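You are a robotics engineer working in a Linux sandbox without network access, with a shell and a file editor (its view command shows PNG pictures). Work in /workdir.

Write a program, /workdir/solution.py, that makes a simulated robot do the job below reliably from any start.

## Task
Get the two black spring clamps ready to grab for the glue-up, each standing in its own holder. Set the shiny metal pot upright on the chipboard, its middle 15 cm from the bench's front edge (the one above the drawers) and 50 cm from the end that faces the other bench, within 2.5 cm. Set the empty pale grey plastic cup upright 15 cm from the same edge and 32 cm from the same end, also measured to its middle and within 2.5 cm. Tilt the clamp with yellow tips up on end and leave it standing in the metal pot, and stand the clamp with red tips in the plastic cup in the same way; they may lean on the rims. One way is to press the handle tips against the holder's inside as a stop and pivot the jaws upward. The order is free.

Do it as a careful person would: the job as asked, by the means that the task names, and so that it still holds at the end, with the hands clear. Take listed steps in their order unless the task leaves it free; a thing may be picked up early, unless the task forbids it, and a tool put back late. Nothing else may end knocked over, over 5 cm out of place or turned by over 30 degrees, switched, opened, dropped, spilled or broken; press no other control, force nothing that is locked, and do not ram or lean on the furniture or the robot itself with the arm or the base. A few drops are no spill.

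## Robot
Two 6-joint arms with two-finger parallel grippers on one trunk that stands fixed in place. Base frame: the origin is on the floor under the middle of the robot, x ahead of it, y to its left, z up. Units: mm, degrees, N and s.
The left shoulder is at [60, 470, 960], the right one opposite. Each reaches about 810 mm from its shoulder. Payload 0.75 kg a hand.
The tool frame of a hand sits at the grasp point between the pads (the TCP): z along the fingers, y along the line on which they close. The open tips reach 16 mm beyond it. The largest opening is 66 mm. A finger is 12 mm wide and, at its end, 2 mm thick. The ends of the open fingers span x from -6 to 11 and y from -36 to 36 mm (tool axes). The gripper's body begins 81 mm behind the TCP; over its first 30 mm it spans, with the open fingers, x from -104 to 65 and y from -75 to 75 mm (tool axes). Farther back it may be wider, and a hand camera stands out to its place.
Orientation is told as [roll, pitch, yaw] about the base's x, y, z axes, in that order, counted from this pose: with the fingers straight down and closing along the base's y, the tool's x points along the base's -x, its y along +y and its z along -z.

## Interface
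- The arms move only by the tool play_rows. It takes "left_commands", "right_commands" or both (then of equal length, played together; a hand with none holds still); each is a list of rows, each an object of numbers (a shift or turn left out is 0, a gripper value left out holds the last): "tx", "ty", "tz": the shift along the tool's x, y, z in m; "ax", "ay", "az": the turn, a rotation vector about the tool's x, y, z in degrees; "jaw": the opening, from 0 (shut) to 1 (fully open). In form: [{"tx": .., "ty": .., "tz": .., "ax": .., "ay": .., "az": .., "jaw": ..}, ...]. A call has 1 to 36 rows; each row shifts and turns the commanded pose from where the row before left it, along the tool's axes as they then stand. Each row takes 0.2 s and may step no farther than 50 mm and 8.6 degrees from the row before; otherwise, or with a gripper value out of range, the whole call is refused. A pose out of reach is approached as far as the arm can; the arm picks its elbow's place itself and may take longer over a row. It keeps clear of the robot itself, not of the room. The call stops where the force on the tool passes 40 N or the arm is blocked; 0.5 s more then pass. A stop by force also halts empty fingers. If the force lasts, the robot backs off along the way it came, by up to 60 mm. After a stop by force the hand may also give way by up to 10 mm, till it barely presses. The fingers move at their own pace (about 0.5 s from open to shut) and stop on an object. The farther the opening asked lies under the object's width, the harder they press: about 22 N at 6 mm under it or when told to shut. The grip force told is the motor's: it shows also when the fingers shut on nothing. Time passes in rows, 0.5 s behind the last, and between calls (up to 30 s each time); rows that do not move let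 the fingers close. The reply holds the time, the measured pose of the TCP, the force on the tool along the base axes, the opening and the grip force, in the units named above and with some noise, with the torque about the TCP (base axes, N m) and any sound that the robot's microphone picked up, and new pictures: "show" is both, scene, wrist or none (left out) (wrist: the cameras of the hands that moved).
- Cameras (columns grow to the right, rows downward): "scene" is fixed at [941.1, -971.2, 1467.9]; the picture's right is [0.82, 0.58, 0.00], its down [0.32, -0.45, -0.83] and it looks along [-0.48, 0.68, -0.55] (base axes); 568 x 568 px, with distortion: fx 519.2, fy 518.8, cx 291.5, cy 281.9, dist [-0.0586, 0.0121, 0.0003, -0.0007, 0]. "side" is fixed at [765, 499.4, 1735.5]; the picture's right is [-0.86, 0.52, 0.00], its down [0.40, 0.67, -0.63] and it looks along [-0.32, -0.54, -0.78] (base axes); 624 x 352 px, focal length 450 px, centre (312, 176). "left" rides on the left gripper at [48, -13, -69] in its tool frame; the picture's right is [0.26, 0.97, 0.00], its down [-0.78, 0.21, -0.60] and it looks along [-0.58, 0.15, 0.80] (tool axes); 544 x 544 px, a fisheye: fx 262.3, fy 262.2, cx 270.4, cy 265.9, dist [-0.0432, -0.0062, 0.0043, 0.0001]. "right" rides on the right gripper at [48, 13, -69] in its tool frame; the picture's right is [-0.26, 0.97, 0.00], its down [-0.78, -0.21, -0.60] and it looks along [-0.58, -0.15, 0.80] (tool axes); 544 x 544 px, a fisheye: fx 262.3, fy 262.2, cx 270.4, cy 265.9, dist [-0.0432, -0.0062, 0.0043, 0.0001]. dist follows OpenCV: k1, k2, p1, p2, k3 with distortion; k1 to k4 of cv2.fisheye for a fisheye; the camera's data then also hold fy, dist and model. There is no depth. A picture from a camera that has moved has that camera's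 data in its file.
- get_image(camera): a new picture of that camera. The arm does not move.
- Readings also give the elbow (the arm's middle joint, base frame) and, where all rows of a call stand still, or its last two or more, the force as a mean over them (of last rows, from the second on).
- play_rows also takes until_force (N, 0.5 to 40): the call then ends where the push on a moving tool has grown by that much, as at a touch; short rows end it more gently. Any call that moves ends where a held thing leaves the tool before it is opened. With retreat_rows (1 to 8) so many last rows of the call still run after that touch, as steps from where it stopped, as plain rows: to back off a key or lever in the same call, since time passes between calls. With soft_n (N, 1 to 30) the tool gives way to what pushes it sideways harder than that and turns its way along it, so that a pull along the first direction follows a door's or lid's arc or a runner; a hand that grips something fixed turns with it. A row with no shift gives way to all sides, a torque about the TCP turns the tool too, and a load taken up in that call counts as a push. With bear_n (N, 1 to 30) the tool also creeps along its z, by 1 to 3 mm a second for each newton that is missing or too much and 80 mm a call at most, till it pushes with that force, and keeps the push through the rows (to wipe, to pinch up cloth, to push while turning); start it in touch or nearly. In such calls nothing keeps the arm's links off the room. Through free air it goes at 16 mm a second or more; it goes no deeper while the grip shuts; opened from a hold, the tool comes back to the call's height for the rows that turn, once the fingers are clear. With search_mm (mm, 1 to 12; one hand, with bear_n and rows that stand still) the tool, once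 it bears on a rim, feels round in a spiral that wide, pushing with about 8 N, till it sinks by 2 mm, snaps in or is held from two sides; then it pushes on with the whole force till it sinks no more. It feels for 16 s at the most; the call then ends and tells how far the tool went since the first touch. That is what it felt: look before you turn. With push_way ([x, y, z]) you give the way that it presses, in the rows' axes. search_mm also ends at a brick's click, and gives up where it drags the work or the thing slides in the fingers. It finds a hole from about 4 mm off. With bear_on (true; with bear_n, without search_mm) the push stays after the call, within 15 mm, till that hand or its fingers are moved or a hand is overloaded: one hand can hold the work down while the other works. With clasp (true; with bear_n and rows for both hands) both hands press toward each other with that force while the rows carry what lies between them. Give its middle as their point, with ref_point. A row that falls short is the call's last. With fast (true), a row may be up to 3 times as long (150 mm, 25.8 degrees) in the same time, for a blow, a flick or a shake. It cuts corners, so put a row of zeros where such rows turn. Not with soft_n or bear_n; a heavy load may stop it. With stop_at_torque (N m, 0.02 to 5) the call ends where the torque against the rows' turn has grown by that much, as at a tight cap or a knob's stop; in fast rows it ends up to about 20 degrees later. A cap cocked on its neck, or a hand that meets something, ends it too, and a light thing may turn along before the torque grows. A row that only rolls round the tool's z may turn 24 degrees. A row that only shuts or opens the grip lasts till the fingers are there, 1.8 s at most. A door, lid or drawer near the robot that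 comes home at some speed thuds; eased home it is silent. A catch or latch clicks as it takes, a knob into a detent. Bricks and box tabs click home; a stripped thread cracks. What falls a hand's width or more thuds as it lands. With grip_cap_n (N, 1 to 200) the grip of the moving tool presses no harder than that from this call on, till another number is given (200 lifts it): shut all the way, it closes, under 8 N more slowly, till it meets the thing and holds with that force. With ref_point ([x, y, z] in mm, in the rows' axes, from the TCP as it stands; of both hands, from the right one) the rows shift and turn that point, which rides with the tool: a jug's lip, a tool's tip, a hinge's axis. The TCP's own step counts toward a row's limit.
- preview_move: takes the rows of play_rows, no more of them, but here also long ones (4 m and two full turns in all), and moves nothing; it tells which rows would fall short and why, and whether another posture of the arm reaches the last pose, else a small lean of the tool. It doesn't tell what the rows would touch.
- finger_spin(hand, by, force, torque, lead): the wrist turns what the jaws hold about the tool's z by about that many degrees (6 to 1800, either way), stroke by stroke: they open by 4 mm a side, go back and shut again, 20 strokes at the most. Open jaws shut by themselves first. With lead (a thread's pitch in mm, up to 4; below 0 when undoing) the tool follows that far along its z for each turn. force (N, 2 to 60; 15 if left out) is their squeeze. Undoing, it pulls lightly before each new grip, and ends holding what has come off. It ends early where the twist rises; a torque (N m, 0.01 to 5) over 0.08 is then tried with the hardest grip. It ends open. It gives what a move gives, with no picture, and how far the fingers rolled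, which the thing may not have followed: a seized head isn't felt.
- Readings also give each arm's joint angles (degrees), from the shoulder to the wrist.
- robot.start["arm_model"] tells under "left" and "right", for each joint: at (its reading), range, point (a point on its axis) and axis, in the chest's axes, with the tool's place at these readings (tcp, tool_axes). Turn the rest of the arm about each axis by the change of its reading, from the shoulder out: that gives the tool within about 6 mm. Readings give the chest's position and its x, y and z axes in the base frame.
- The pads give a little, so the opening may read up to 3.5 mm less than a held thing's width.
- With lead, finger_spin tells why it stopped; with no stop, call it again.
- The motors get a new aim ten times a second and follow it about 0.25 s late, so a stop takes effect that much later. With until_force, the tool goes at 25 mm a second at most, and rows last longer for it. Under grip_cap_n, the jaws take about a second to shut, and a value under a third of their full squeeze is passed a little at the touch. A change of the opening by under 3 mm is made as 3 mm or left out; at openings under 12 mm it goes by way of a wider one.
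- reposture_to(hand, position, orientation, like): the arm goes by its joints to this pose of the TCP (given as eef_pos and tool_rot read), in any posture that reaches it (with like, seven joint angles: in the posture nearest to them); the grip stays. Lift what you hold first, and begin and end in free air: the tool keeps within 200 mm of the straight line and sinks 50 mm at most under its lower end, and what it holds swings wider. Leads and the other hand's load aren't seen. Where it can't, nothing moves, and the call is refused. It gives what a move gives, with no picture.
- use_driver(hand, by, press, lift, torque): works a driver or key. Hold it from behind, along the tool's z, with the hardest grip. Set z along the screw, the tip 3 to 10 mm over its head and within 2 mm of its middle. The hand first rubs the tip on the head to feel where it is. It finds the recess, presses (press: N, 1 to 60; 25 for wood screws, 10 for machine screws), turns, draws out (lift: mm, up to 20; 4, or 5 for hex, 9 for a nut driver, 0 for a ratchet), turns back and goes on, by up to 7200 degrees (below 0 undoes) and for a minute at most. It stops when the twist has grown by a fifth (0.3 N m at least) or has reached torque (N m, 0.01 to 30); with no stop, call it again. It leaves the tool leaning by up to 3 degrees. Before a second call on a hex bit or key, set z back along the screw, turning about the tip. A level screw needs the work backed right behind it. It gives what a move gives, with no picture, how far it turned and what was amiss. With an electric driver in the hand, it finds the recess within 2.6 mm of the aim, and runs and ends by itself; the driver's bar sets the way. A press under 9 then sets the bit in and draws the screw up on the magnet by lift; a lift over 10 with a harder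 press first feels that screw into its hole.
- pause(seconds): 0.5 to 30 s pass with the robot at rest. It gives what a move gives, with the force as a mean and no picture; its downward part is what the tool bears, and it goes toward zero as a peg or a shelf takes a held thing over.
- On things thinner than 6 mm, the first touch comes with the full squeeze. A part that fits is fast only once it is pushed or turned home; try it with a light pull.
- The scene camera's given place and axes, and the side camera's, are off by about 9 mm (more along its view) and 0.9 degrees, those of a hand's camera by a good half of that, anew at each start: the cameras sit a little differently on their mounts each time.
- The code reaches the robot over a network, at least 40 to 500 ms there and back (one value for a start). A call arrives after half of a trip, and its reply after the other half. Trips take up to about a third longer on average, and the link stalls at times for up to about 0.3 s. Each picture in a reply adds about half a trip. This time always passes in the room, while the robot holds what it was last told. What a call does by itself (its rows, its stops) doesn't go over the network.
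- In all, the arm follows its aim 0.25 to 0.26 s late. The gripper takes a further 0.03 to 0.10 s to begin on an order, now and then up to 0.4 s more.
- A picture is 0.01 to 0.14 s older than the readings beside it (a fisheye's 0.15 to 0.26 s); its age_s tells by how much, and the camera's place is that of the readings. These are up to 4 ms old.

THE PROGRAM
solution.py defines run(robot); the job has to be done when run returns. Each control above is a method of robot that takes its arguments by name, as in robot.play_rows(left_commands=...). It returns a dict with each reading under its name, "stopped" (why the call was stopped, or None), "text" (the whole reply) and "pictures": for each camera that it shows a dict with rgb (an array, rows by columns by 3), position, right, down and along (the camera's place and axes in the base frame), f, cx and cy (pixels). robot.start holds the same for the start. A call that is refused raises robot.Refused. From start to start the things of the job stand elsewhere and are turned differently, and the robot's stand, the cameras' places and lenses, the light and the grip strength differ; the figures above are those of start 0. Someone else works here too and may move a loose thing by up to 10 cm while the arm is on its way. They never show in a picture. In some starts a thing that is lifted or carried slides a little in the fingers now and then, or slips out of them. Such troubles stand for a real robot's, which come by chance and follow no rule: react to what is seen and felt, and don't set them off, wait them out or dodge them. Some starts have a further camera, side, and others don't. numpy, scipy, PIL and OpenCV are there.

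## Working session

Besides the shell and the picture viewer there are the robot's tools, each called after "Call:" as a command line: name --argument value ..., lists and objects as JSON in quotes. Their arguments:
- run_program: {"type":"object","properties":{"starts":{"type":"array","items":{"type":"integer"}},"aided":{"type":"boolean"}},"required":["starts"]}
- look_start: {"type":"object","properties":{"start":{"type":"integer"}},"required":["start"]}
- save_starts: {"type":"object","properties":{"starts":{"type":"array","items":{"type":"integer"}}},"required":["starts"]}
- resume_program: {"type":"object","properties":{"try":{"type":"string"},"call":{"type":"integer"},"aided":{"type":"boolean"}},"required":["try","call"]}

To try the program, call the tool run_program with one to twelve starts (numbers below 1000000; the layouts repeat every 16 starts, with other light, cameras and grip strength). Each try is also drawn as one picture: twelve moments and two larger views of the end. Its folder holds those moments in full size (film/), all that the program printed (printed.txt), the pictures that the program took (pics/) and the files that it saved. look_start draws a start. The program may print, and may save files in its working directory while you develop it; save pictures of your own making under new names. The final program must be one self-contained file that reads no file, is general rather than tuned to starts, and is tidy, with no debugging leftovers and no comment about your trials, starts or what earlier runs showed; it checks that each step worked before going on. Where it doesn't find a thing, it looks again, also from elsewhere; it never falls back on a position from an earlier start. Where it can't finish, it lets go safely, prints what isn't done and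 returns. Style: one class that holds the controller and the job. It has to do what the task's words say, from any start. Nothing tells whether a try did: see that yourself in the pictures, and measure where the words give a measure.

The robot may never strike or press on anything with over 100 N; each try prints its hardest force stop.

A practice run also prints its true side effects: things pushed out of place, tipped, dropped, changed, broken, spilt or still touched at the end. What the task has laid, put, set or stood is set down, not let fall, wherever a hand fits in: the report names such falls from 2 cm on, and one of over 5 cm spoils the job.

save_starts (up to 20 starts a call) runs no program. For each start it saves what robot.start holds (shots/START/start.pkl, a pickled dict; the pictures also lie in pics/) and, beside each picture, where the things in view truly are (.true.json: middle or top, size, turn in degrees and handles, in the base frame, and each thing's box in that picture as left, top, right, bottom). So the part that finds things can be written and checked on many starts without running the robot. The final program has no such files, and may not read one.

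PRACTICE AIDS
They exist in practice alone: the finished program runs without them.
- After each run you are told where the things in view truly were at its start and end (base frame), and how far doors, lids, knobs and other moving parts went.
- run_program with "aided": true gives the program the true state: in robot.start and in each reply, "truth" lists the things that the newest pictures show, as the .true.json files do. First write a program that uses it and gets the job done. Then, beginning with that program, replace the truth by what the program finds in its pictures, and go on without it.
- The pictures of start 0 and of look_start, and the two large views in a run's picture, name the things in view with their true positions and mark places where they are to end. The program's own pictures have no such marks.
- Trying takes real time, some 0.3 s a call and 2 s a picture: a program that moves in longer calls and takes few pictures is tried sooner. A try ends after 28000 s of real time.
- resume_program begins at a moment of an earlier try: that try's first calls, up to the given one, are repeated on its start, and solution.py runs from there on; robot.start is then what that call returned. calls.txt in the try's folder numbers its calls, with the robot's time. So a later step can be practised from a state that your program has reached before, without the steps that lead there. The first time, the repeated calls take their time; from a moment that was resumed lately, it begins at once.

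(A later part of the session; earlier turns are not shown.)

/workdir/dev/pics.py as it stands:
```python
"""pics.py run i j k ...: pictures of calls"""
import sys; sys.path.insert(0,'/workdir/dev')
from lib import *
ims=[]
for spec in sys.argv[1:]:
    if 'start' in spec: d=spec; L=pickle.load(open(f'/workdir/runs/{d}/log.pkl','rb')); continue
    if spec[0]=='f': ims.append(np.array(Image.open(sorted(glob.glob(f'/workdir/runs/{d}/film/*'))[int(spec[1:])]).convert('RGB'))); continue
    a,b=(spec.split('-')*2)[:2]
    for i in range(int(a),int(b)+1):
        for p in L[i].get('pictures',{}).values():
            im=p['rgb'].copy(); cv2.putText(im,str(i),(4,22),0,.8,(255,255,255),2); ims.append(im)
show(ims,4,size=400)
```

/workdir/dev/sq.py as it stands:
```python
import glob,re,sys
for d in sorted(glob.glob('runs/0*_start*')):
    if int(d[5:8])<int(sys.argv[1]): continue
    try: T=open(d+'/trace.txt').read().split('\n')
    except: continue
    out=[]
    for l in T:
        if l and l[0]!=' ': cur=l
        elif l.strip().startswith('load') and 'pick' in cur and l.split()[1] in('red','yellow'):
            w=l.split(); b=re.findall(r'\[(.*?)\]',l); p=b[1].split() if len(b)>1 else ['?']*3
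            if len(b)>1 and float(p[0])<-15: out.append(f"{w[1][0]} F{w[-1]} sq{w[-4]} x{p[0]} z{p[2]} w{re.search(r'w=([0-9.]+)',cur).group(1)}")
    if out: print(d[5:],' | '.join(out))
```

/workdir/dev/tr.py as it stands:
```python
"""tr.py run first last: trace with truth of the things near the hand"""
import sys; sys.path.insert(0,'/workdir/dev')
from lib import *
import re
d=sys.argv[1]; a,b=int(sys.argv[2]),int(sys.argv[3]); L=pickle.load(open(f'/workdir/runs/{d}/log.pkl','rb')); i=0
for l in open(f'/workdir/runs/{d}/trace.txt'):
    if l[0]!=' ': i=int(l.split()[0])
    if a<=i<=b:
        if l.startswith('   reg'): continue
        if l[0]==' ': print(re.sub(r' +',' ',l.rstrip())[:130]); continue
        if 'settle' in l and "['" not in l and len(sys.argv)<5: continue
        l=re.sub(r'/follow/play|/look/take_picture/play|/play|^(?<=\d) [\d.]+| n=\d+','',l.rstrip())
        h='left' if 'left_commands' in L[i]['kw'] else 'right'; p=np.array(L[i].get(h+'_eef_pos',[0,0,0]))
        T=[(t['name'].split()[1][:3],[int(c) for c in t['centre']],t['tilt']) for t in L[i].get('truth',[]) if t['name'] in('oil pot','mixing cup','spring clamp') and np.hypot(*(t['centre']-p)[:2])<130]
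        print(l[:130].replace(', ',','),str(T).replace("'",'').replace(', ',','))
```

```bash
cd /workdir && export OMP_NUM_THREADS=1 OPENBLAS_NUM_THREADS=1 && python dev/sq.py 20; grep -n "put_back\|recover" runs/020_start54/trace.txt | head -12 | cut -c1-100; python dev/tr.py 020_start54 72 135 | grep -v "pick/locate\|fit yellow\|pick/move" | cut -c1-170
```

```text
020_start54 y F14.4 sq1.4 x-21.5 z-1.3 w64.0 | y F13.9 sq1.2 x-21.3 z-1.4 w64.0 | r F15.5 sq0.8 x-20.6 z-2.1 w64.0 | r F14.8 sq1.0 x-21.5 z-1.8 w64.0 | r F13.2 sq1.8 x-23.3 z-1.4 w64.7 | r F13.5 sq1.7 x-23. z-0.9 w64.7 | r F13.7 sq1.8 x-22.2 z-0.4 w64.4
020_start56 y F29.0 sq19.7 x-23.9 z0.6 w54.0 | y F29.8 sq23.0 x-29.7 z0.5 w52.5 | y F29.7 sq22.8 x-28.7 z-6.1 w52.2 | y F27.9 sq15.6 x-20.4 z2.1 w56.2 | r F29.0 sq12.1 x-18.9 z-1.9 w57.0
156:109 212.1 recover/check_load/look/take_picture/play r n=1 [443.9, -106.4, 1007.8] F=[0.9, 0.1, 2
159:110 220.3 put_back/travel/go/follow/play r n=36 [414.9, -218.4, 949.8] F=[-16.8, -9.4, -4.7] w=6
160:111 222.4 put_back/travel/go/follow/play r n=7 [416.5, -228.4, 896.5] F=[3.4, 0.6, 4.2] w=64.0  
161:112 224.3 recover/put_back/move/follow/play r n=6 [415.8, -229.0, 880.4] F=[10.7, 2.8, 14.2] w=6
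162:113 226.5 recover/release/set_jaws/play r n=3 [415.7, -228.9, 880.3] F=[5.2, 3.0, 0.5] w=65.9  
163:114 230.1 recover/rise/move/follow/play r n=14 [413.6, -228.5, 976.3] F=[0.7, 2.1, -9.4] w=65.9 
233:158 305.2 recover/check_load/look/take_picture/play r n=1 [432.8, -102.1, 997.1] F=[-0.4, 1.3, 3
236:159 312.6 put_back/travel/go/follow/play r n=32 [417.1, -220.6, 896.5] F=[2.9, 1.5, 4.8] w=64.0 
237:160 314.5 recover/put_back/move/follow/play r n=6 [417.1, -220.6, 880.3] F=[4.7, 1.9, 7.7] w=64.
238:161 316.6 recover/release/set_jaws/play r n=3 [417.0, -220.6, 880.2] F=[5.1, 2.2, 2.0] w=65.9  
239:162 320.2 recover/rise/move/follow/play r n=14 [416.4, -222.1, 977.5] F=[0.4, 1.2, -9.2] w=65.9 
459:262 672.4 recover/check_load/look/take_picture/play l n=1 [439.9, 86.2, 1008.4] F=[2.9, 0.1, 4.9
72 153.7 stand_clamp/shift_clamp/pick/set_jaws r [511.6,-247.0,883.7] F=[8.4,3.9,0.3] w=57.7 [(cla,[505,-223,873],2)]
73 154.6 pick/check_load r [511.6,-247.0,883.8] F=[7.9,3.7,1.1] w=57.7 [(cla,[505,-223,873],2)]
 load yellow [ 0.6 -0.5 -0. 0.2 0.1 0. ] [ 1.4 -0.1 1.7] 0.2 0.89 329 15.4
74 157.5 set_down/travel/go r [426.2,-230.7,901.9] F=[16.9,9.8,-1.8] w=57.7 [(cla,[421,-207,891],1)]
75 158.3 set_down/check_load r [426.0,-230.7,902.0] F=[15.4,9.1,-2.5] w=57.7 [(cla,[420,-207,891],1)]
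 load yellow [ 0. -0. 0. -0.6 0.2 0.1] [ 1.4 -0. 1.7] 0.1 0.9 325 15.5
80 163.8 shift_clamp/set_down/move r [427.3,-229.1,883.6] F=[1.5,-1.3,14.2] w=57.7 [(cla,[422,-205,873],1)]
81 165.2 shift_clamp/set_down/release/set_jaws r [426.5,-229.5,879.2] F=[3.0,0.6,6.0] w=65.9 [(cla,[422,-205,873],2)]
82 167.9 set_down/rise/move r [424.3,-229.4,945.4] F=[0.8,1.4,-9.0] w=65.9 [(cla,[422,-205,873],2)]
83 168.8 set_down/locate r [424.4,-229.4,945.9] F=[1.4,0.0,-8.5] w=65.9 [(cla,[422,-205,873],2)]
84 176.5 pick/travel/go r [437.7,-229.5,954.1] F=[-13.6,-6.3,-1.7] w=65.9 [(cla,[422,-205,873],2)]
104 199.1 stand_clamp/pick/set_jaws r [411.5,-228.6,880.2] F=[6.9,3.7,0.5] w=64.0 [(cla,[417,-206,873],2)]
105 199.9 pick/check_load r [411.6,-228.6,880.4] F=[6.6,3.9,-0.5] w=64.0 [(cla,[417,-206,873],2)]
 load yellow [-4.3 -1. -0.5 -0.1 0.6 0.2] [-21.5 -0.1 -1.3] 1.4 0.9 398 14.4
106 208.3 stand_clamp/travel/go r [441.4,-111.4,1066.6] F=[-21.1,-8.3,-5.3] w=64.0 [(pot,[437,-99,890],0),(cla,[417,-114,1068],89)]
107 210.2 stand_clamp/travel/go r [444.1,-106.4,1008.8] F=[3.4,-0.2,4.5] w=64.0 [(pot,[437,-99,890],0),(cla,[419,-110,1009],90)]
108 211.1 insert/check_load r [443.9,-106.5,1008.2] F=[2.6,-0.8,5.2] w=64.0 [(pot,[437,-99,890],0),(cla,[419,-110,1009],90)]
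 load yellow [-0.4 0.4 0.2 -0.8 -0.3 0.6] [-21.7 -0.3 -1.1] 1.4 0.78 396 14.2
 fit pot [ 438.6 -100.5 859.9] 90 0.0 1.0 76
109 212.1 recover/check_load r [443.9,-106.4,1007.8] F=[0.9,0.1,2.8] w=64.0 [(pot,[437,-99,890],0),(cla,[419,-110,1008],90)]
 load yellow [-0. 0. 0. -0.1 -0. 0. ] [-21.7 -0.3 -1. ] 1.4 0.78 396 14.2
110 220.3 put_back/travel/go r [414.9,-218.4,949.8] F=[-16.8,-9.4,-4.7] w=64.0 [(pot,[437,-99,890],0),(cla,[418,-194,946],11)]
111 222.4 put_back/travel/go r [416.5,-228.4,896.5] F=[3.4,0.6,4.2] w=64.0 [(cla,[422,-206,889],2)]
112 224.3 recover/put_back/move r [415.8,-229.0,880.4] F=[10.7,2.8,14.2] w=64.0 [(cla,[421,-206,873],2)]
113 226.5 recover/release/set_jaws r [415.7,-228.9,880.3] F=[5.2,3.0,0.5] w=65.9 [(cla,[421,-206,873],2)]
114 230.1 recover/rise/move r [413.6,-228.5,976.3] F=[0.7,2.1,-9.4] w=65.9 [(cla,[404,-205,945],67)]
115 234.6 look_for/travel/go r [400.9,-182.6,1089.3] F=[-0.4,-3.1,-8.3] w=65.9 [(pot,[437,-98,890],0),(cla,[330,-137,873],178)]
116 235.5 look_for r [400.4,-182.1,1089.8] F=[0.6,-2.2,-7.9] w=65.9 [(pot,[437,-98,890],0),(cla,[330,-137,873],178)]
117 241.5 pick/travel/go r [348.6,-124.4,950.0] F=[12.8,14.8,0.6] w=65.9 [(pot,[437,-98,890],0),(cla,[330,-137,873],178)]
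128 255.7 stand_clamp/shift_clamp/pick/set_jaws r [349.6,-124.0,882.1] F=[4.3,7.0,0.2] w=57.7 [(pot,[437,-98,890],0),(cla,[330,-137,873],178)]
129 256.6 pick/check_load r [349.7,-123.9,882.3] F=[3.9,6.2,0.3] w=57.7 [(pot,[437,-98,890],0),(cla,[330,-137,874],178)]
 load yellow [ 0.1 -0.4 -0.1 -0.7 -0.2 -0.3] [1. 0.1 0.3] -0.8 0.81 372 14.8
130 261.3 set_down/travel/go r [430.6,-231.8,902.5] F=[-2.0,-0.2,3.9] w=57.7 [(cla,[410,-243,893],178)]
131 262.3 set_down/check_load r [430.6,-231.9,902.3] F=[-3.0,-1.2,3.0] w=57.7 [(cla,[410,-243,893],178)]
 load yellow [0.1 0.2 0.3 1.6 0.1 0.3] [ 1. -0.1 -0. ] -0.2 0.89 378 15.1
133 265.0 shift_clamp/set_down/move r [432.9,-231.8,881.3] F=[5.5,3.4,17.4] w=57.7 [(cla,[411,-243,873],179)]
134 267.2 shift_clamp/set_down/release/set_jaws r [433.1,-231.6,881.2] F=[7.7,4.3,2.9] w=65.9 [(cla,[412,-243,873],178)]
135 269.9 set_down/rise/move r [431.5,-231.9,947.6] F=[0.6,-0.1,-8.8] w=65.9 [(cla,[412,-243,873],178)]
```

```bash
cd /workdir && export OMP_NUM_THREADS=1 OPENBLAS_NUM_THREADS=1 && n=$(grep "shift_clamp/pick" runs/020_start56/trace.txt | head -1 | cut -d' ' -f1); python dev/tr.py 020_start56 $((n-4)) $((n+20)) | cut -c1-170; python dev/pics.py 020_start56 $((n-3))-$((n+20))
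```

```text
90 170.9 look_for/travel/go r [353.9,-185.0,1091.4] F=[-2.6,-2.2,-8.3] w=65.9 [(pot,[404,-186,890],0),(cla,[403,-164,940],93)]
91 171.7 stand_clamp/look_for r [353.9,-184.9,1091.8] F=[-1.1,-1.4,-7.3] w=65.9 [(pot,[404,-186,890],0),(cla,[403,-164,940],93)]
 fit pot [ 402. -183.9 858.7] 90 0.0 0.97 63
 fit yellow [ 400.9 -184. 948.2] 3 6.7 0.82 203
92 177.6 pick/travel/go r [325.3,-169.0,959.8] F=[0.1,2.0,5.6] w=65.9 [(pot,[404,-186,890],0),(cla,[403,-164,940],93)]
93 178.3 pick/locate r [325.2,-169.1,959.6] F=[0.4,2.2,5.3] w=65.9 [(pot,[404,-186,890],0),(cla,[403,-164,940],93)]
 fit yellow [ 400. -184.1 950.8] 1 7.1 0.86 214
94 180.6 shift_clamp/pick/move r [360.7,-171.6,964.7] F=[-0.9,0.1,-8.3] w=65.9 [(pot,[404,-186,890],0),(cla,[403,-164,940],93)]
95 181.4 pick/locate r [361.0,-171.2,965.2] F=[-1.5,-0.2,-9.0] w=65.9 [(pot,[404,-186,890],0),(cla,[403,-164,940],93)]
 fit yellow [ 399.8 -184. 950.6] 0 6.8 0.86 287
101 187.4 pick/locate r [390.4,-168.9,966.4] F=[5.2,5.7,-5.7] w=65.9 [(pot,[404,-186,890],0),(cla,[403,-164,940],93)]
 fit yellow [ 399.6 -183.8 949.5] 2 6.6 0.76 373
102 189.4 shift_clamp/pick/move r [391.4,-166.7,936.3] F=[1.1,0.6,5.8] w=65.9 [(pot,[404,-185,890],0),(cla,[403,-164,940],93)]
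104 191.5 shift_clamp/pick/set_jaws r [395.6,-169.6,936.6] F=[-2.4,-4.9,5.1] w=52.5 [(pot,[408,-181,890],0),(cla,[407,-167,942],93)]
105 192.3 pick/check_load r [395.6,-169.6,936.5] F=[-4.5,-4.1,4.6] w=52.5 [(pot,[408,-181,890],0),(cla,[407,-167,942],93)]
 load yellow [ 3.1 -1.8 4.4 0.2 0.3 -0.6] [-29.7 0. 0.5] 23.0 0.45 436 29.8
106 193.6 recover/check_load r [395.7,-169.6,936.5] F=[-4.8,-3.8,4.4] w=52.5 [(pot,[408,-181,890],0),(cla,[407,-167,942],93)]
 load yellow [ 3.2 -1.8 4.4 0.2 0.2 -0.7] [-29.7 0. 0.6] 23.0 0.43 437 29.7
107 197.1 put_back/travel/go r [396.6,-169.9,953.6] F=[-0.7,2.5,4.8] w=52.5 [(pot,[408,-181,890],0),(cla,[407,-167,959],93)]
108 198.9 recover/put_back/move r [397.4,-167.1,936.1] F=[1.4,1.4,5.0] w=52.5 [(pot,[408,-181,890],0),(cla,[409,-165,941],93)]
109 200.3 recover/release/set_jaws r [397.3,-166.7,936.1] F=[1.2,5.0,4.4] w=65.9 [(pot,[409,-185,890],0),(cla,[406,-163,940],95)]
110 202.4 recover/release/move r [397.8,-166.8,963.2] F=[-1.4,-0.7,-9.0] w=65.9 [(pot,[409,-185,890],0),(cla,[405,-163,940],96)]
111 203.8 recover/rise/move r [398.0,-167.2,992.3] F=[0.5,1.1,-7.6] w=65.9 [(pot,[409,-185,890],0),(cla,[405,-163,940],96)]
112 208.0 look_for/travel/go r [353.3,-180.8,1089.6] F=[0.0,0.4,-8.9] w=65.9 [(pot,[409,-185,890],0),(cla,[405,-163,940],96)]
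113 208.8 look_for r [353.7,-181.2,1089.9] F=[0.2,0.8,-6.5] w=65.9 [(pot,[409,-185,890],0),(cla,[405,-163,940],96)]
 fit yellow [ 402.4 -183.1 947.6] 6 6.9 0.8 200
114 215.0 pick/travel/go r [324.4,-167.7,956.5] F=[0.6,2.6,5.0] w=65.9 [(pot,[409,-185,890],0),(cla,[405,-163,940],96)]
```

View /tmp/a.png

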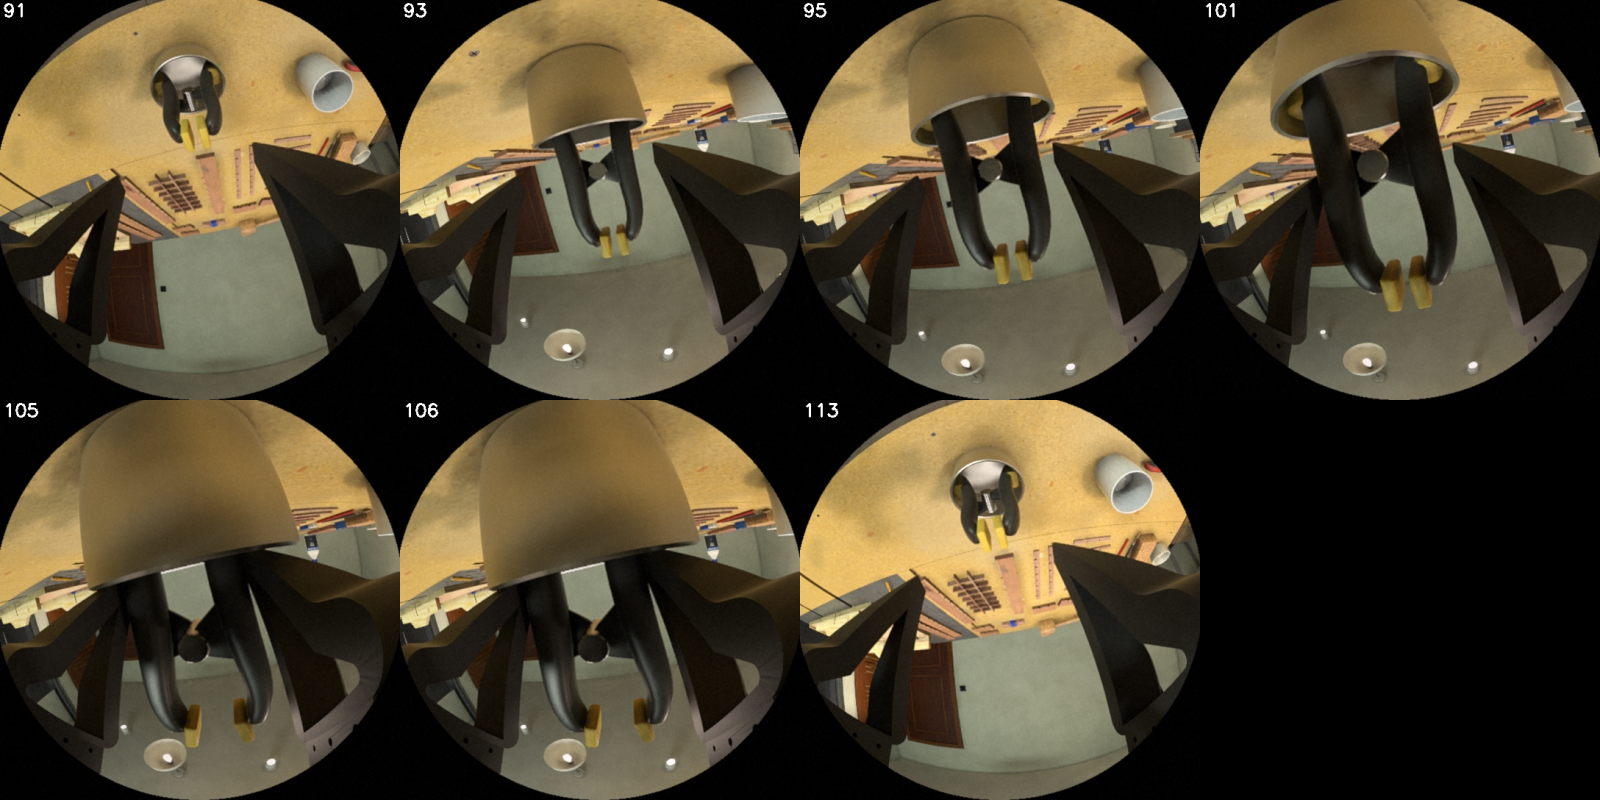

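```bash
cd /workdir && wc -l src/*.py && cat src/10_geom.py src/20_view.py
```

```text
  100 src/10_geom.py
  275 src/20_view.py
  309 src/30_things.py
  140 src/40_arm.py
  129 src/50_plan.py
  605 src/60_job.py
 1558 total
"""Set a pot and a cup at their places on the bench and stand a spring clamp in each.

The arms' readings are too rough for this, so the chipboard's grain serves as the reference: a
survey maps it, and each later picture of a hand's camera is matched to that map, which tells
where the hand truly is. Things are found by their outlines. Units are mm and degrees.
"""
from collections import Counter
from itertools import product
from types import SimpleNamespace

import cv2
import numpy as np
from scipy.ndimage import map_coordinates
from scipy.spatial.transform import Rotation

UP = np.array([0.0, 0.0, 1.0])
BENCH_Z = 860.0


# ---------------------------------------------------------------------------------- geometry

def unit(v):
    v = np.asarray(v, float)
    return v / np.maximum(np.linalg.norm(v, axis=-1, keepdims=True), 1e-12)


def turn(vector):
    """The rotation matrix of a rotation vector in degrees."""
    return cv2.Rodrigues(np.radians(np.asarray(vector, float)))[0]


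def turn_vector(matrix):
    return np.degrees(Rotation.from_matrix(matrix).as_rotvec())


def angle_between(a, b):
    return np.degrees(np.arccos(np.clip(unit(a) @ unit(b), -1, 1)))


def level(degrees):
    """The level unit vector with that heading."""
    return np.array([np.cos(np.radians(degrees)), np.sin(np.radians(degrees)), 0.0])


def heading(v):
    return np.degrees(np.arctan2(v[1], v[0]))


def at_height(p, z):
    return np.array([p[0], p[1], z], float)


def pose(position, rotation):
    matrix = np.eye(4)
    matrix[:3, :3], matrix[:3, 3] = rotation, position
    return matrix


def tool_axes(roll_pitch_yaw):
    return Rotation.from_euler('xyz', roll_pitch_yaw, degrees=True).as_matrix() @ np.diag([-1.0, 1, -1])


def nearest_rotation(matrix):
    u, _, v = np.linalg.svd(np.asarray(matrix, float))
    return u @ v


def transform(frame, points):
    return np.asarray(points, float) @ frame[:3, :3].T + frame[:3, 3]


def nudged(frame, change):
    """The frame shifted by change[:3] and turned about its origin by change[3:], in base axes."""
    return pose(frame[:3, 3] + change[:3], turn(change[3:]) @ frame[:3, :3])


def shifted(frame, shift):
    return pose(frame[:3, 3] + shift, frame[:3, :3])


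def difference(goal, frame):
    """The change that nudges frame to goal."""
    return np.r_[goal[:3, 3] - frame[:3, 3], turn_vector(goal[:3, :3] @ frame[:3, :3].T)]


def jacobian(function, x, step=1e-3):
    value = function(x)
    return value, np.stack([(function(x + step * e) - value) / step for e in np.eye(len(x))], -1)


def robust_fit(residuals, x, sigma, scale, rounds=4):
    """Gauss-Newton on residuals in pixels, heeding outliers little; x has a prior of 0 +- sigma."""
    prior = 1 / np.asarray(sigma, float) ** 2
    for _ in range(rounds):
        r, j = jacobian(residuals, x)
        weighted = j / (1 + (r[:, None] / scale) ** 2) ** 2
        x = x - np.linalg.solve(weighted.T @ j + np.diag(prior), weighted.T @ r + prior * x)
    return x


# ----------------------------------------------------------------------------------- cameras

def chipboard(rgb):
    """Which pixels have the chipboard's colour."""
    red, green, blue = np.moveaxis(blur(rgb, 1.0), -1, 0)
    yellowness = (green - blue) * (green > 0.68 * red)
    typical = np.percentile(np.r_[yellowness[yellowness > 30], 60], 70)
    return np.uint8(yellowness > 0.42 * typical)


def board_colour(view):
    board = view.rgb[view.board * view.clear > 0]
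    return np.median(board, 0) if len(board) > 100 else np.array([200.0, 170, 95])


def make_view(name, picture):
    """A picture with its lens and its camera's frame; `given` keeps the frame as it was told."""
    axes = nearest_rotation(np.transpose([picture['right'], picture['down'], picture['along']]))
    frame = pose(picture['position'], axes)
    rgb = np.asarray(picture['rgb'], np.float32)
    view = SimpleNamespace(
        name=name, rgb=rgb, frame=frame, given=frame, fisheye=picture.get('model') == 'fisheye',
        focal=np.array([picture['f'], picture.get('fy', picture['f'])], float),
        centre=np.array([picture['cx'], picture['cy']], float),
        dist=np.array(picture.get('dist', np.zeros(5)), float),
        board=chipboard(rgb), clear=np.ones(rgb.shape[:2], np.uint8))
    red, green, blue = np.moveaxis(blur(rgb, 0.7), -1, 0)
    view.dark = np.uint8(red < 0.3 * board_colour(view)[0])
    view.looks = {'black': -red / 2, 'red': red - green, 'yellow': green - blue, 'grey': blue - green}
    if view.fisheye:
        rows, columns = np.indices(rgb.shape[:2])
        view.clear[np.hypot(columns - view.centre[0], rows - view.centre[1]) > 1.02 * view.focal[0]] = 0
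    return view


def project(view, points, frame=None):
    frame = view.frame if frame is None else frame
    x, y, z = np.moveaxis((points - frame[:3, 3]) @ frame[:3, :3], -1, 0)
    k = view.dist
    if view.fisheye:
        radius = np.maximum(np.hypot(x, y), 1e-9)
        theta = np.minimum(np.arctan2(radius, z), 1.6)
        scale = theta * np.polyval([k[3], k[2], k[1], k[0], 1], theta * theta) / radius
        x, y = x * scale, y * scale
    else:
        z = np.maximum(z, np.hypot(x, y) / 1.5 + 1e-9)
        x, y = x / z, y / z
        r2 = x * x + y * y
        scale = np.polyval([k[4], k[1], k[0], 1], r2)
        x, y = (x * scale + 2 * k[2] * x * y + k[3] * (r2 + 2 * x * x),
                y * scale + 2 * k[3] * x * y + k[2] * (r2 + 2 * y * y))
    return np.stack([x, y], -1) * view.focal + view.centre


def sample(image, pixels, order=1):
    return map_coordinates(image, [pixels[..., 1], pixels[..., 0]], order=order, mode='constant')


def blur(image, sigma):
    return cv2.GaussianBlur(image, (0, 0), sigma)


def ramp(values, low, high):
    return np.clip((values - low) / (high - low), 0, 1)


def find_edges(image, pixels, normals, reach):
    """Search along each normal for the steepest fall of the image; gives the offsets and falls."""
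    offsets = np.arange(-reach - 1, reach + 1.01, 0.5)
    profile = sample(image, pixels[:, None] + offsets[:, None] * normals[:, None])
    fall = profile[:, :-4] - profile[:, 4:]
    best = np.clip(fall.argmax(1), 1, fall.shape[1] - 2)
    before, peak, after = (fall[np.arange(len(best)), best + i] for i in (-1, 0, 1))
    fine = 0.25 * (before - after) / np.minimum(before - 2 * peak + after, -1e-6)
    return offsets[best + 2] + np.clip(fine, -0.5, 0.5), peak * (peak >= np.maximum(before, after))


# ----------------------------------------------------------------------------- the bench's map

MAP_CORNER = np.array([120.0, -760.0])
MAP_SIZE = (600, 1320)


def map_points(z, step=1):
    """The points of the map's grid on a level plane: rows run along x, columns along y."""
    rows, columns = np.mgrid[0:MAP_SIZE[0]:step, 0:MAP_SIZE[1]:step]
    return np.stack([rows + MAP_CORNER[0], columns + MAP_CORNER[1], np.full(rows.shape, z)], -1)


def overhead(view, images, z, step=1):
    """The images of a view laid on a level plane, and for each point how finely it is seen."""
    points = map_points(z, 4)
    rays = points - view.frame[:3, 3]
    detail = view.focal[0] * np.maximum(-rays[..., 2], 0) / (rays * rays).sum(-1)
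    coarse = np.dstack([project(view, points), detail]).astype(np.float32)
    rows, columns = np.mgrid[0:MAP_SIZE[0]:step, 0:MAP_SIZE[1]:step].astype(np.float32) / 4
    fine = cv2.remap(coarse, columns, rows, cv2.INTER_LINEAR, borderMode=cv2.BORDER_REPLICATE)
    laid = [cv2.remap(image.astype(np.float32), fine[..., 0], fine[..., 1], cv2.INTER_LINEAR)
            for image in [*images, view.clear]]
    return (*laid[:-1], fine[..., 2] * (laid[-1] > 0.99))


def grain(view):
    """The chipboard's grain as seen from above, in even contrast, and the weight of each point."""
    board = cv2.erode(view.board, np.ones((7, 7), np.uint8))
    shade, board, detail = overhead(view, [np.log(view.rgb[..., 2] + view.rgb[..., 1] / 2 + 10), board], BENCH_Z)
    valid = ((board > 0.99) & (detail > 0.08)).astype(np.float32)

    def mean(image, sigma):
        return blur(image * valid, sigma) / (blur(valid, sigma) + 1e-4)

    band = mean(shade, 1) - mean(shade, 4)
    return valid * band / (np.sqrt(mean(band * band, 8)) + 0.002), valid * np.minimum(detail, 1.5) ** 2


def match_grain(first, second, reach, step=28, half=22):
    """Points of the bench in one map of grain, and where they lie in another."""
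    (a, weight_a), (b, weight_b) = first, second
    cover = cv2.blur((weight_a > 0).astype(np.float32), (2 * half,) * 2) * \
        cv2.blur((weight_b > 0).astype(np.float32), (2 * half,) * 2)
    b = np.pad(b, reach)
    pairs = []
    for i, j in half + step * np.argwhere(cover[half:-half:step, half:-half:step] > 0.5):
        score = cv2.matchTemplate(b[i - half:i + half + 2 * reach, j - half:j + half + 2 * reach],
                                  a[i - half:i + half, j - half:j + half], cv2.TM_CCORR)
        p, q = np.unravel_index(score.argmax(), score.shape)
        peak = score[p, q]
        if peak < 0.15 * cover[i, j] * (2 * half) ** 2 or not (0 < p < 2 * reach and 0 < q < 2 * reach):
            continue
        fine = [0.5 * (low - high) / min(low - 2 * peak + high, -1e-6)
                for low, high in ((score[p - 1, q], score[p + 1, q]), (score[p, q - 1], score[p, q + 1]))]
        score[max(p - 3, 0):p + 4, max(q - 3, 0):q + 4] = 0
        if score.max() < 0.8 * peak:
            pairs.append([[i, j], [i + p + fine[0] - reach, j + q + fine[1] - reach]])
    pairs = np.reshape(pairs, (-1, 2, 2)) + MAP_CORNER - 0.5
    return np.concatenate([pairs, np.full((len(pairs), 2, 1), BENCH_Z)], -1).transpose(1, 0, 2)


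def bearings(frame, points):
    return unit(points - frame[:3, 3]) @ frame[:3, :3]


def on_bench(frame, directions):
    rays = directions @ frame[:3, :3].T
    return frame[:3, 3] + rays * (BENCH_Z - frame[2, 3]) / rays[:, 2:]


def adjust_views(views, covariance):
    """Move the views' frames, within the covariance of their errors, till they agree on the grain.

    Gives for each view how many matches bear it out."""
    prior = np.linalg.inv(covariance)
    x = np.concatenate([difference(v.frame, v.given) for v in views])
    support = np.zeros(len(views))
    for reach, scales in ((50, (30, 15, 8, 4, 2, 2)), (12, (3, 1.5, 1)), (5, (1, 1))):
        grains = [grain(view) for view in views]
        links = []
        for i, j in zip(*np.triu_indices(len(views), 1)):
            here, there = match_grain(grains[i], grains[j], reach, step=40)
            if len(here) >= 4:
                links.append((i, j, bearings(views[i].frame, here), bearings(views[j].frame, there)))
        for scale in scales:
            matrix, gradient, support = prior.copy(), prior @ x, np.zeros(len(views))
            for i, j, seen_i, seen_j in links:
                def misses(change):
                    a, b = nudged(views[i].given, change[:6]), nudged(views[j].given, change[6:])
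                    return np.c_[(bearings(a, on_bench(b, seen_j)) - seen_i) * views[i].focal[0],
                                 (bearings(b, on_bench(a, seen_i)) - seen_j) * views[j].focal[0]] / 2

                index = np.r_[6 * i:6 * i + 6, 6 * j:6 * j + 6]
                r, slope = jacobian(misses, x[index])
                miss = np.linalg.norm(r, axis=1)
                weighted = slope / (1 + (miss[:, None, None] / scale) ** 2) ** 2
                matrix[np.ix_(index, index)] += np.einsum('nki,nkj->ij', weighted, slope)
                gradient[index] += np.einsum('nki,nk->i', weighted, r)
                support[[i, j]] += (miss < 1).sum()
            x = x - np.linalg.solve(matrix, gradient)
        for view, change in zip(views, x.reshape(-1, 6)):
            view.frame = nudged(view.given, change)
    return support


def register(view, bench_map):
    """Correct a view's frame by the map of the grain. Tells whether that succeeded."""
    guess, x = view.frame, np.zeros(6)
    for reach, scales in ((36, (20, 10, 5, 2)), (8, (3, 1)), (4, (1,))):
        here, there = match_grain(grain(view), bench_map, reach, step=20)
        seen = bearings(view.frame, here)

        def misses(change):
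            return (bearings(nudged(guess, change), there) - seen).ravel() * view.focal[0]

        for scale in scales:
            x = robust_fit(misses, x, [10, 10, 10, 3, 3, 3], scale, rounds=3)
        view.frame = nudged(guess, x)
    good = np.linalg.norm(misses(x).reshape(-1, 3), axis=1) < 1.2
    view.stat = (int(good.sum()), len(good), x.round(1))  # DEV
    if good.sum() < 12 or good.mean() < 0.6:
        view.frame = guess
        return False
    return True


def merge_grain(bench_map, view):
    (old, old_weight), (new, weight) = bench_map, grain(view)
    return (old * old_weight + new * weight) / (old_weight + weight + 1e-6), old_weight + weight


# ----------------------------------------------------------------------------------- fingers

# The outlines of the right hand's open fingers as its camera sees them, in the tool's frame.
# The left hand is its mirror image.
FINGERS = np.array([[[14.6, 40.3, -4.2], [9.3, 33.2, 17.4], [-0.8, 33, 16.9], [-4.9, 33, -24.5]],
                    [[-6.5, -33, -10.3], [-0.8, -33, 16.9], [9.3, -33.2, 17.4], [14.9, -41.1, -6.8]]])
OPENING = 66.0


def finger_outlines(hand, opening):
    outlines = FINGERS - np.array([1, -1])[:, None, None] * [0, (OPENING - opening) / 2, 0]
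    return outlines if hand == 'right' else outlines[::-1, ::-1] * [1, -1, 1]


def fit_mount(views, nominal, opening):
    """Where a hand's camera truly sits in the tool's frame, from the fingers in its pictures."""
    view = views[0]
    darkness = -blur(np.mean([v.rgb[..., 0] for v in views], 0), 0.8)
    outlines = finger_outlines(view.name, opening)
    starts, spans = outlines[:, :-1].reshape(-1, 3), np.diff(outlines, axis=1).reshape(-1, 3)
    counts = (np.linalg.norm(spans, axis=1) / 2.2).astype(int)
    along = np.repeat(spans, counts, 0)
    points = np.repeat(starts, counts, 0) + along * np.concatenate([np.linspace(0.12, 0.88, n) for n in counts])[:, None]

    def outline(change):
        frame = nudged(nominal, change)
        pixels = project(view, points, frame)
        tangents = unit(project(view, points + 0.01 * along, frame) - pixels)
        return pixels, tangents[:, ::-1] * [-1, 1]

    shifts = np.mgrid[-56:57:2, -40:41:2].reshape(2, -1).T[:, None, ::-1]
    best = (-np.inf, None)
    for depth in range(-20, 21, 2):
        pixels, normals = outline(np.r_[nominal[:3, 2] * depth, 0, 0, 0])
        fall = sample(darkness, pixels + shifts - 3 * normals, 0) - sample(darkness, pixels + shifts + 3 * normals, 0)
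        score = np.clip(fall, -50, 80).sum(1)
        if score.max() > best[0]:
            best = score.max(), pixels + shifts[score.argmax()]
    sigma = [6, 6, 6, 0.4, 0.4, 0.4]
    x = robust_fit(lambda change: (outline(change)[0] - best[1]).ravel(), np.zeros(6), sigma, 100)
    for reach in (6, 4, 2, 2):
        pixels, normals = outline(x)
        offsets, falls = find_edges(darkness, pixels, normals, reach)
        edges = pixels + offsets[:, None] * normals

        def misses(change):
            return ((outline(change)[0] - edges) * normals).sum(1) * (falls > 12) * 2

        x = robust_fit(misses, x, sigma, reach)
    found = (falls > 12) & (np.abs(misses(x)) < 2)
    return nudged(nominal, x) if found.mean() > 0.6 else None


def mask_fingers(view, mount, opening):
    """Mark as not clear what the fingers hide in a hand's picture."""
    for outline in finger_outlines(view.name, opening):
        if outline[0, 0] < outline[-1, 0]:
            outline = outline[::-1]
        top, tip, corner, heel = project(view, outline, mount)
        outward = np.sign(outline[0, 1])
        knuckle = project(view, outline[0] + [9, 22 * outward, -22], mount)
        far = [corner + 600 * unit(heel - corner), [272 + 600 * outward, 900], knuckle + 600 * unit(knuckle - top)]
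        polygon = np.int32([knuckle, top, tip, corner, heel, *far])
        cv2.fillPoly(view.clear, [polygon], 0)
        cv2.polylines(view.clear, [polygon], True, 0, 8)
```

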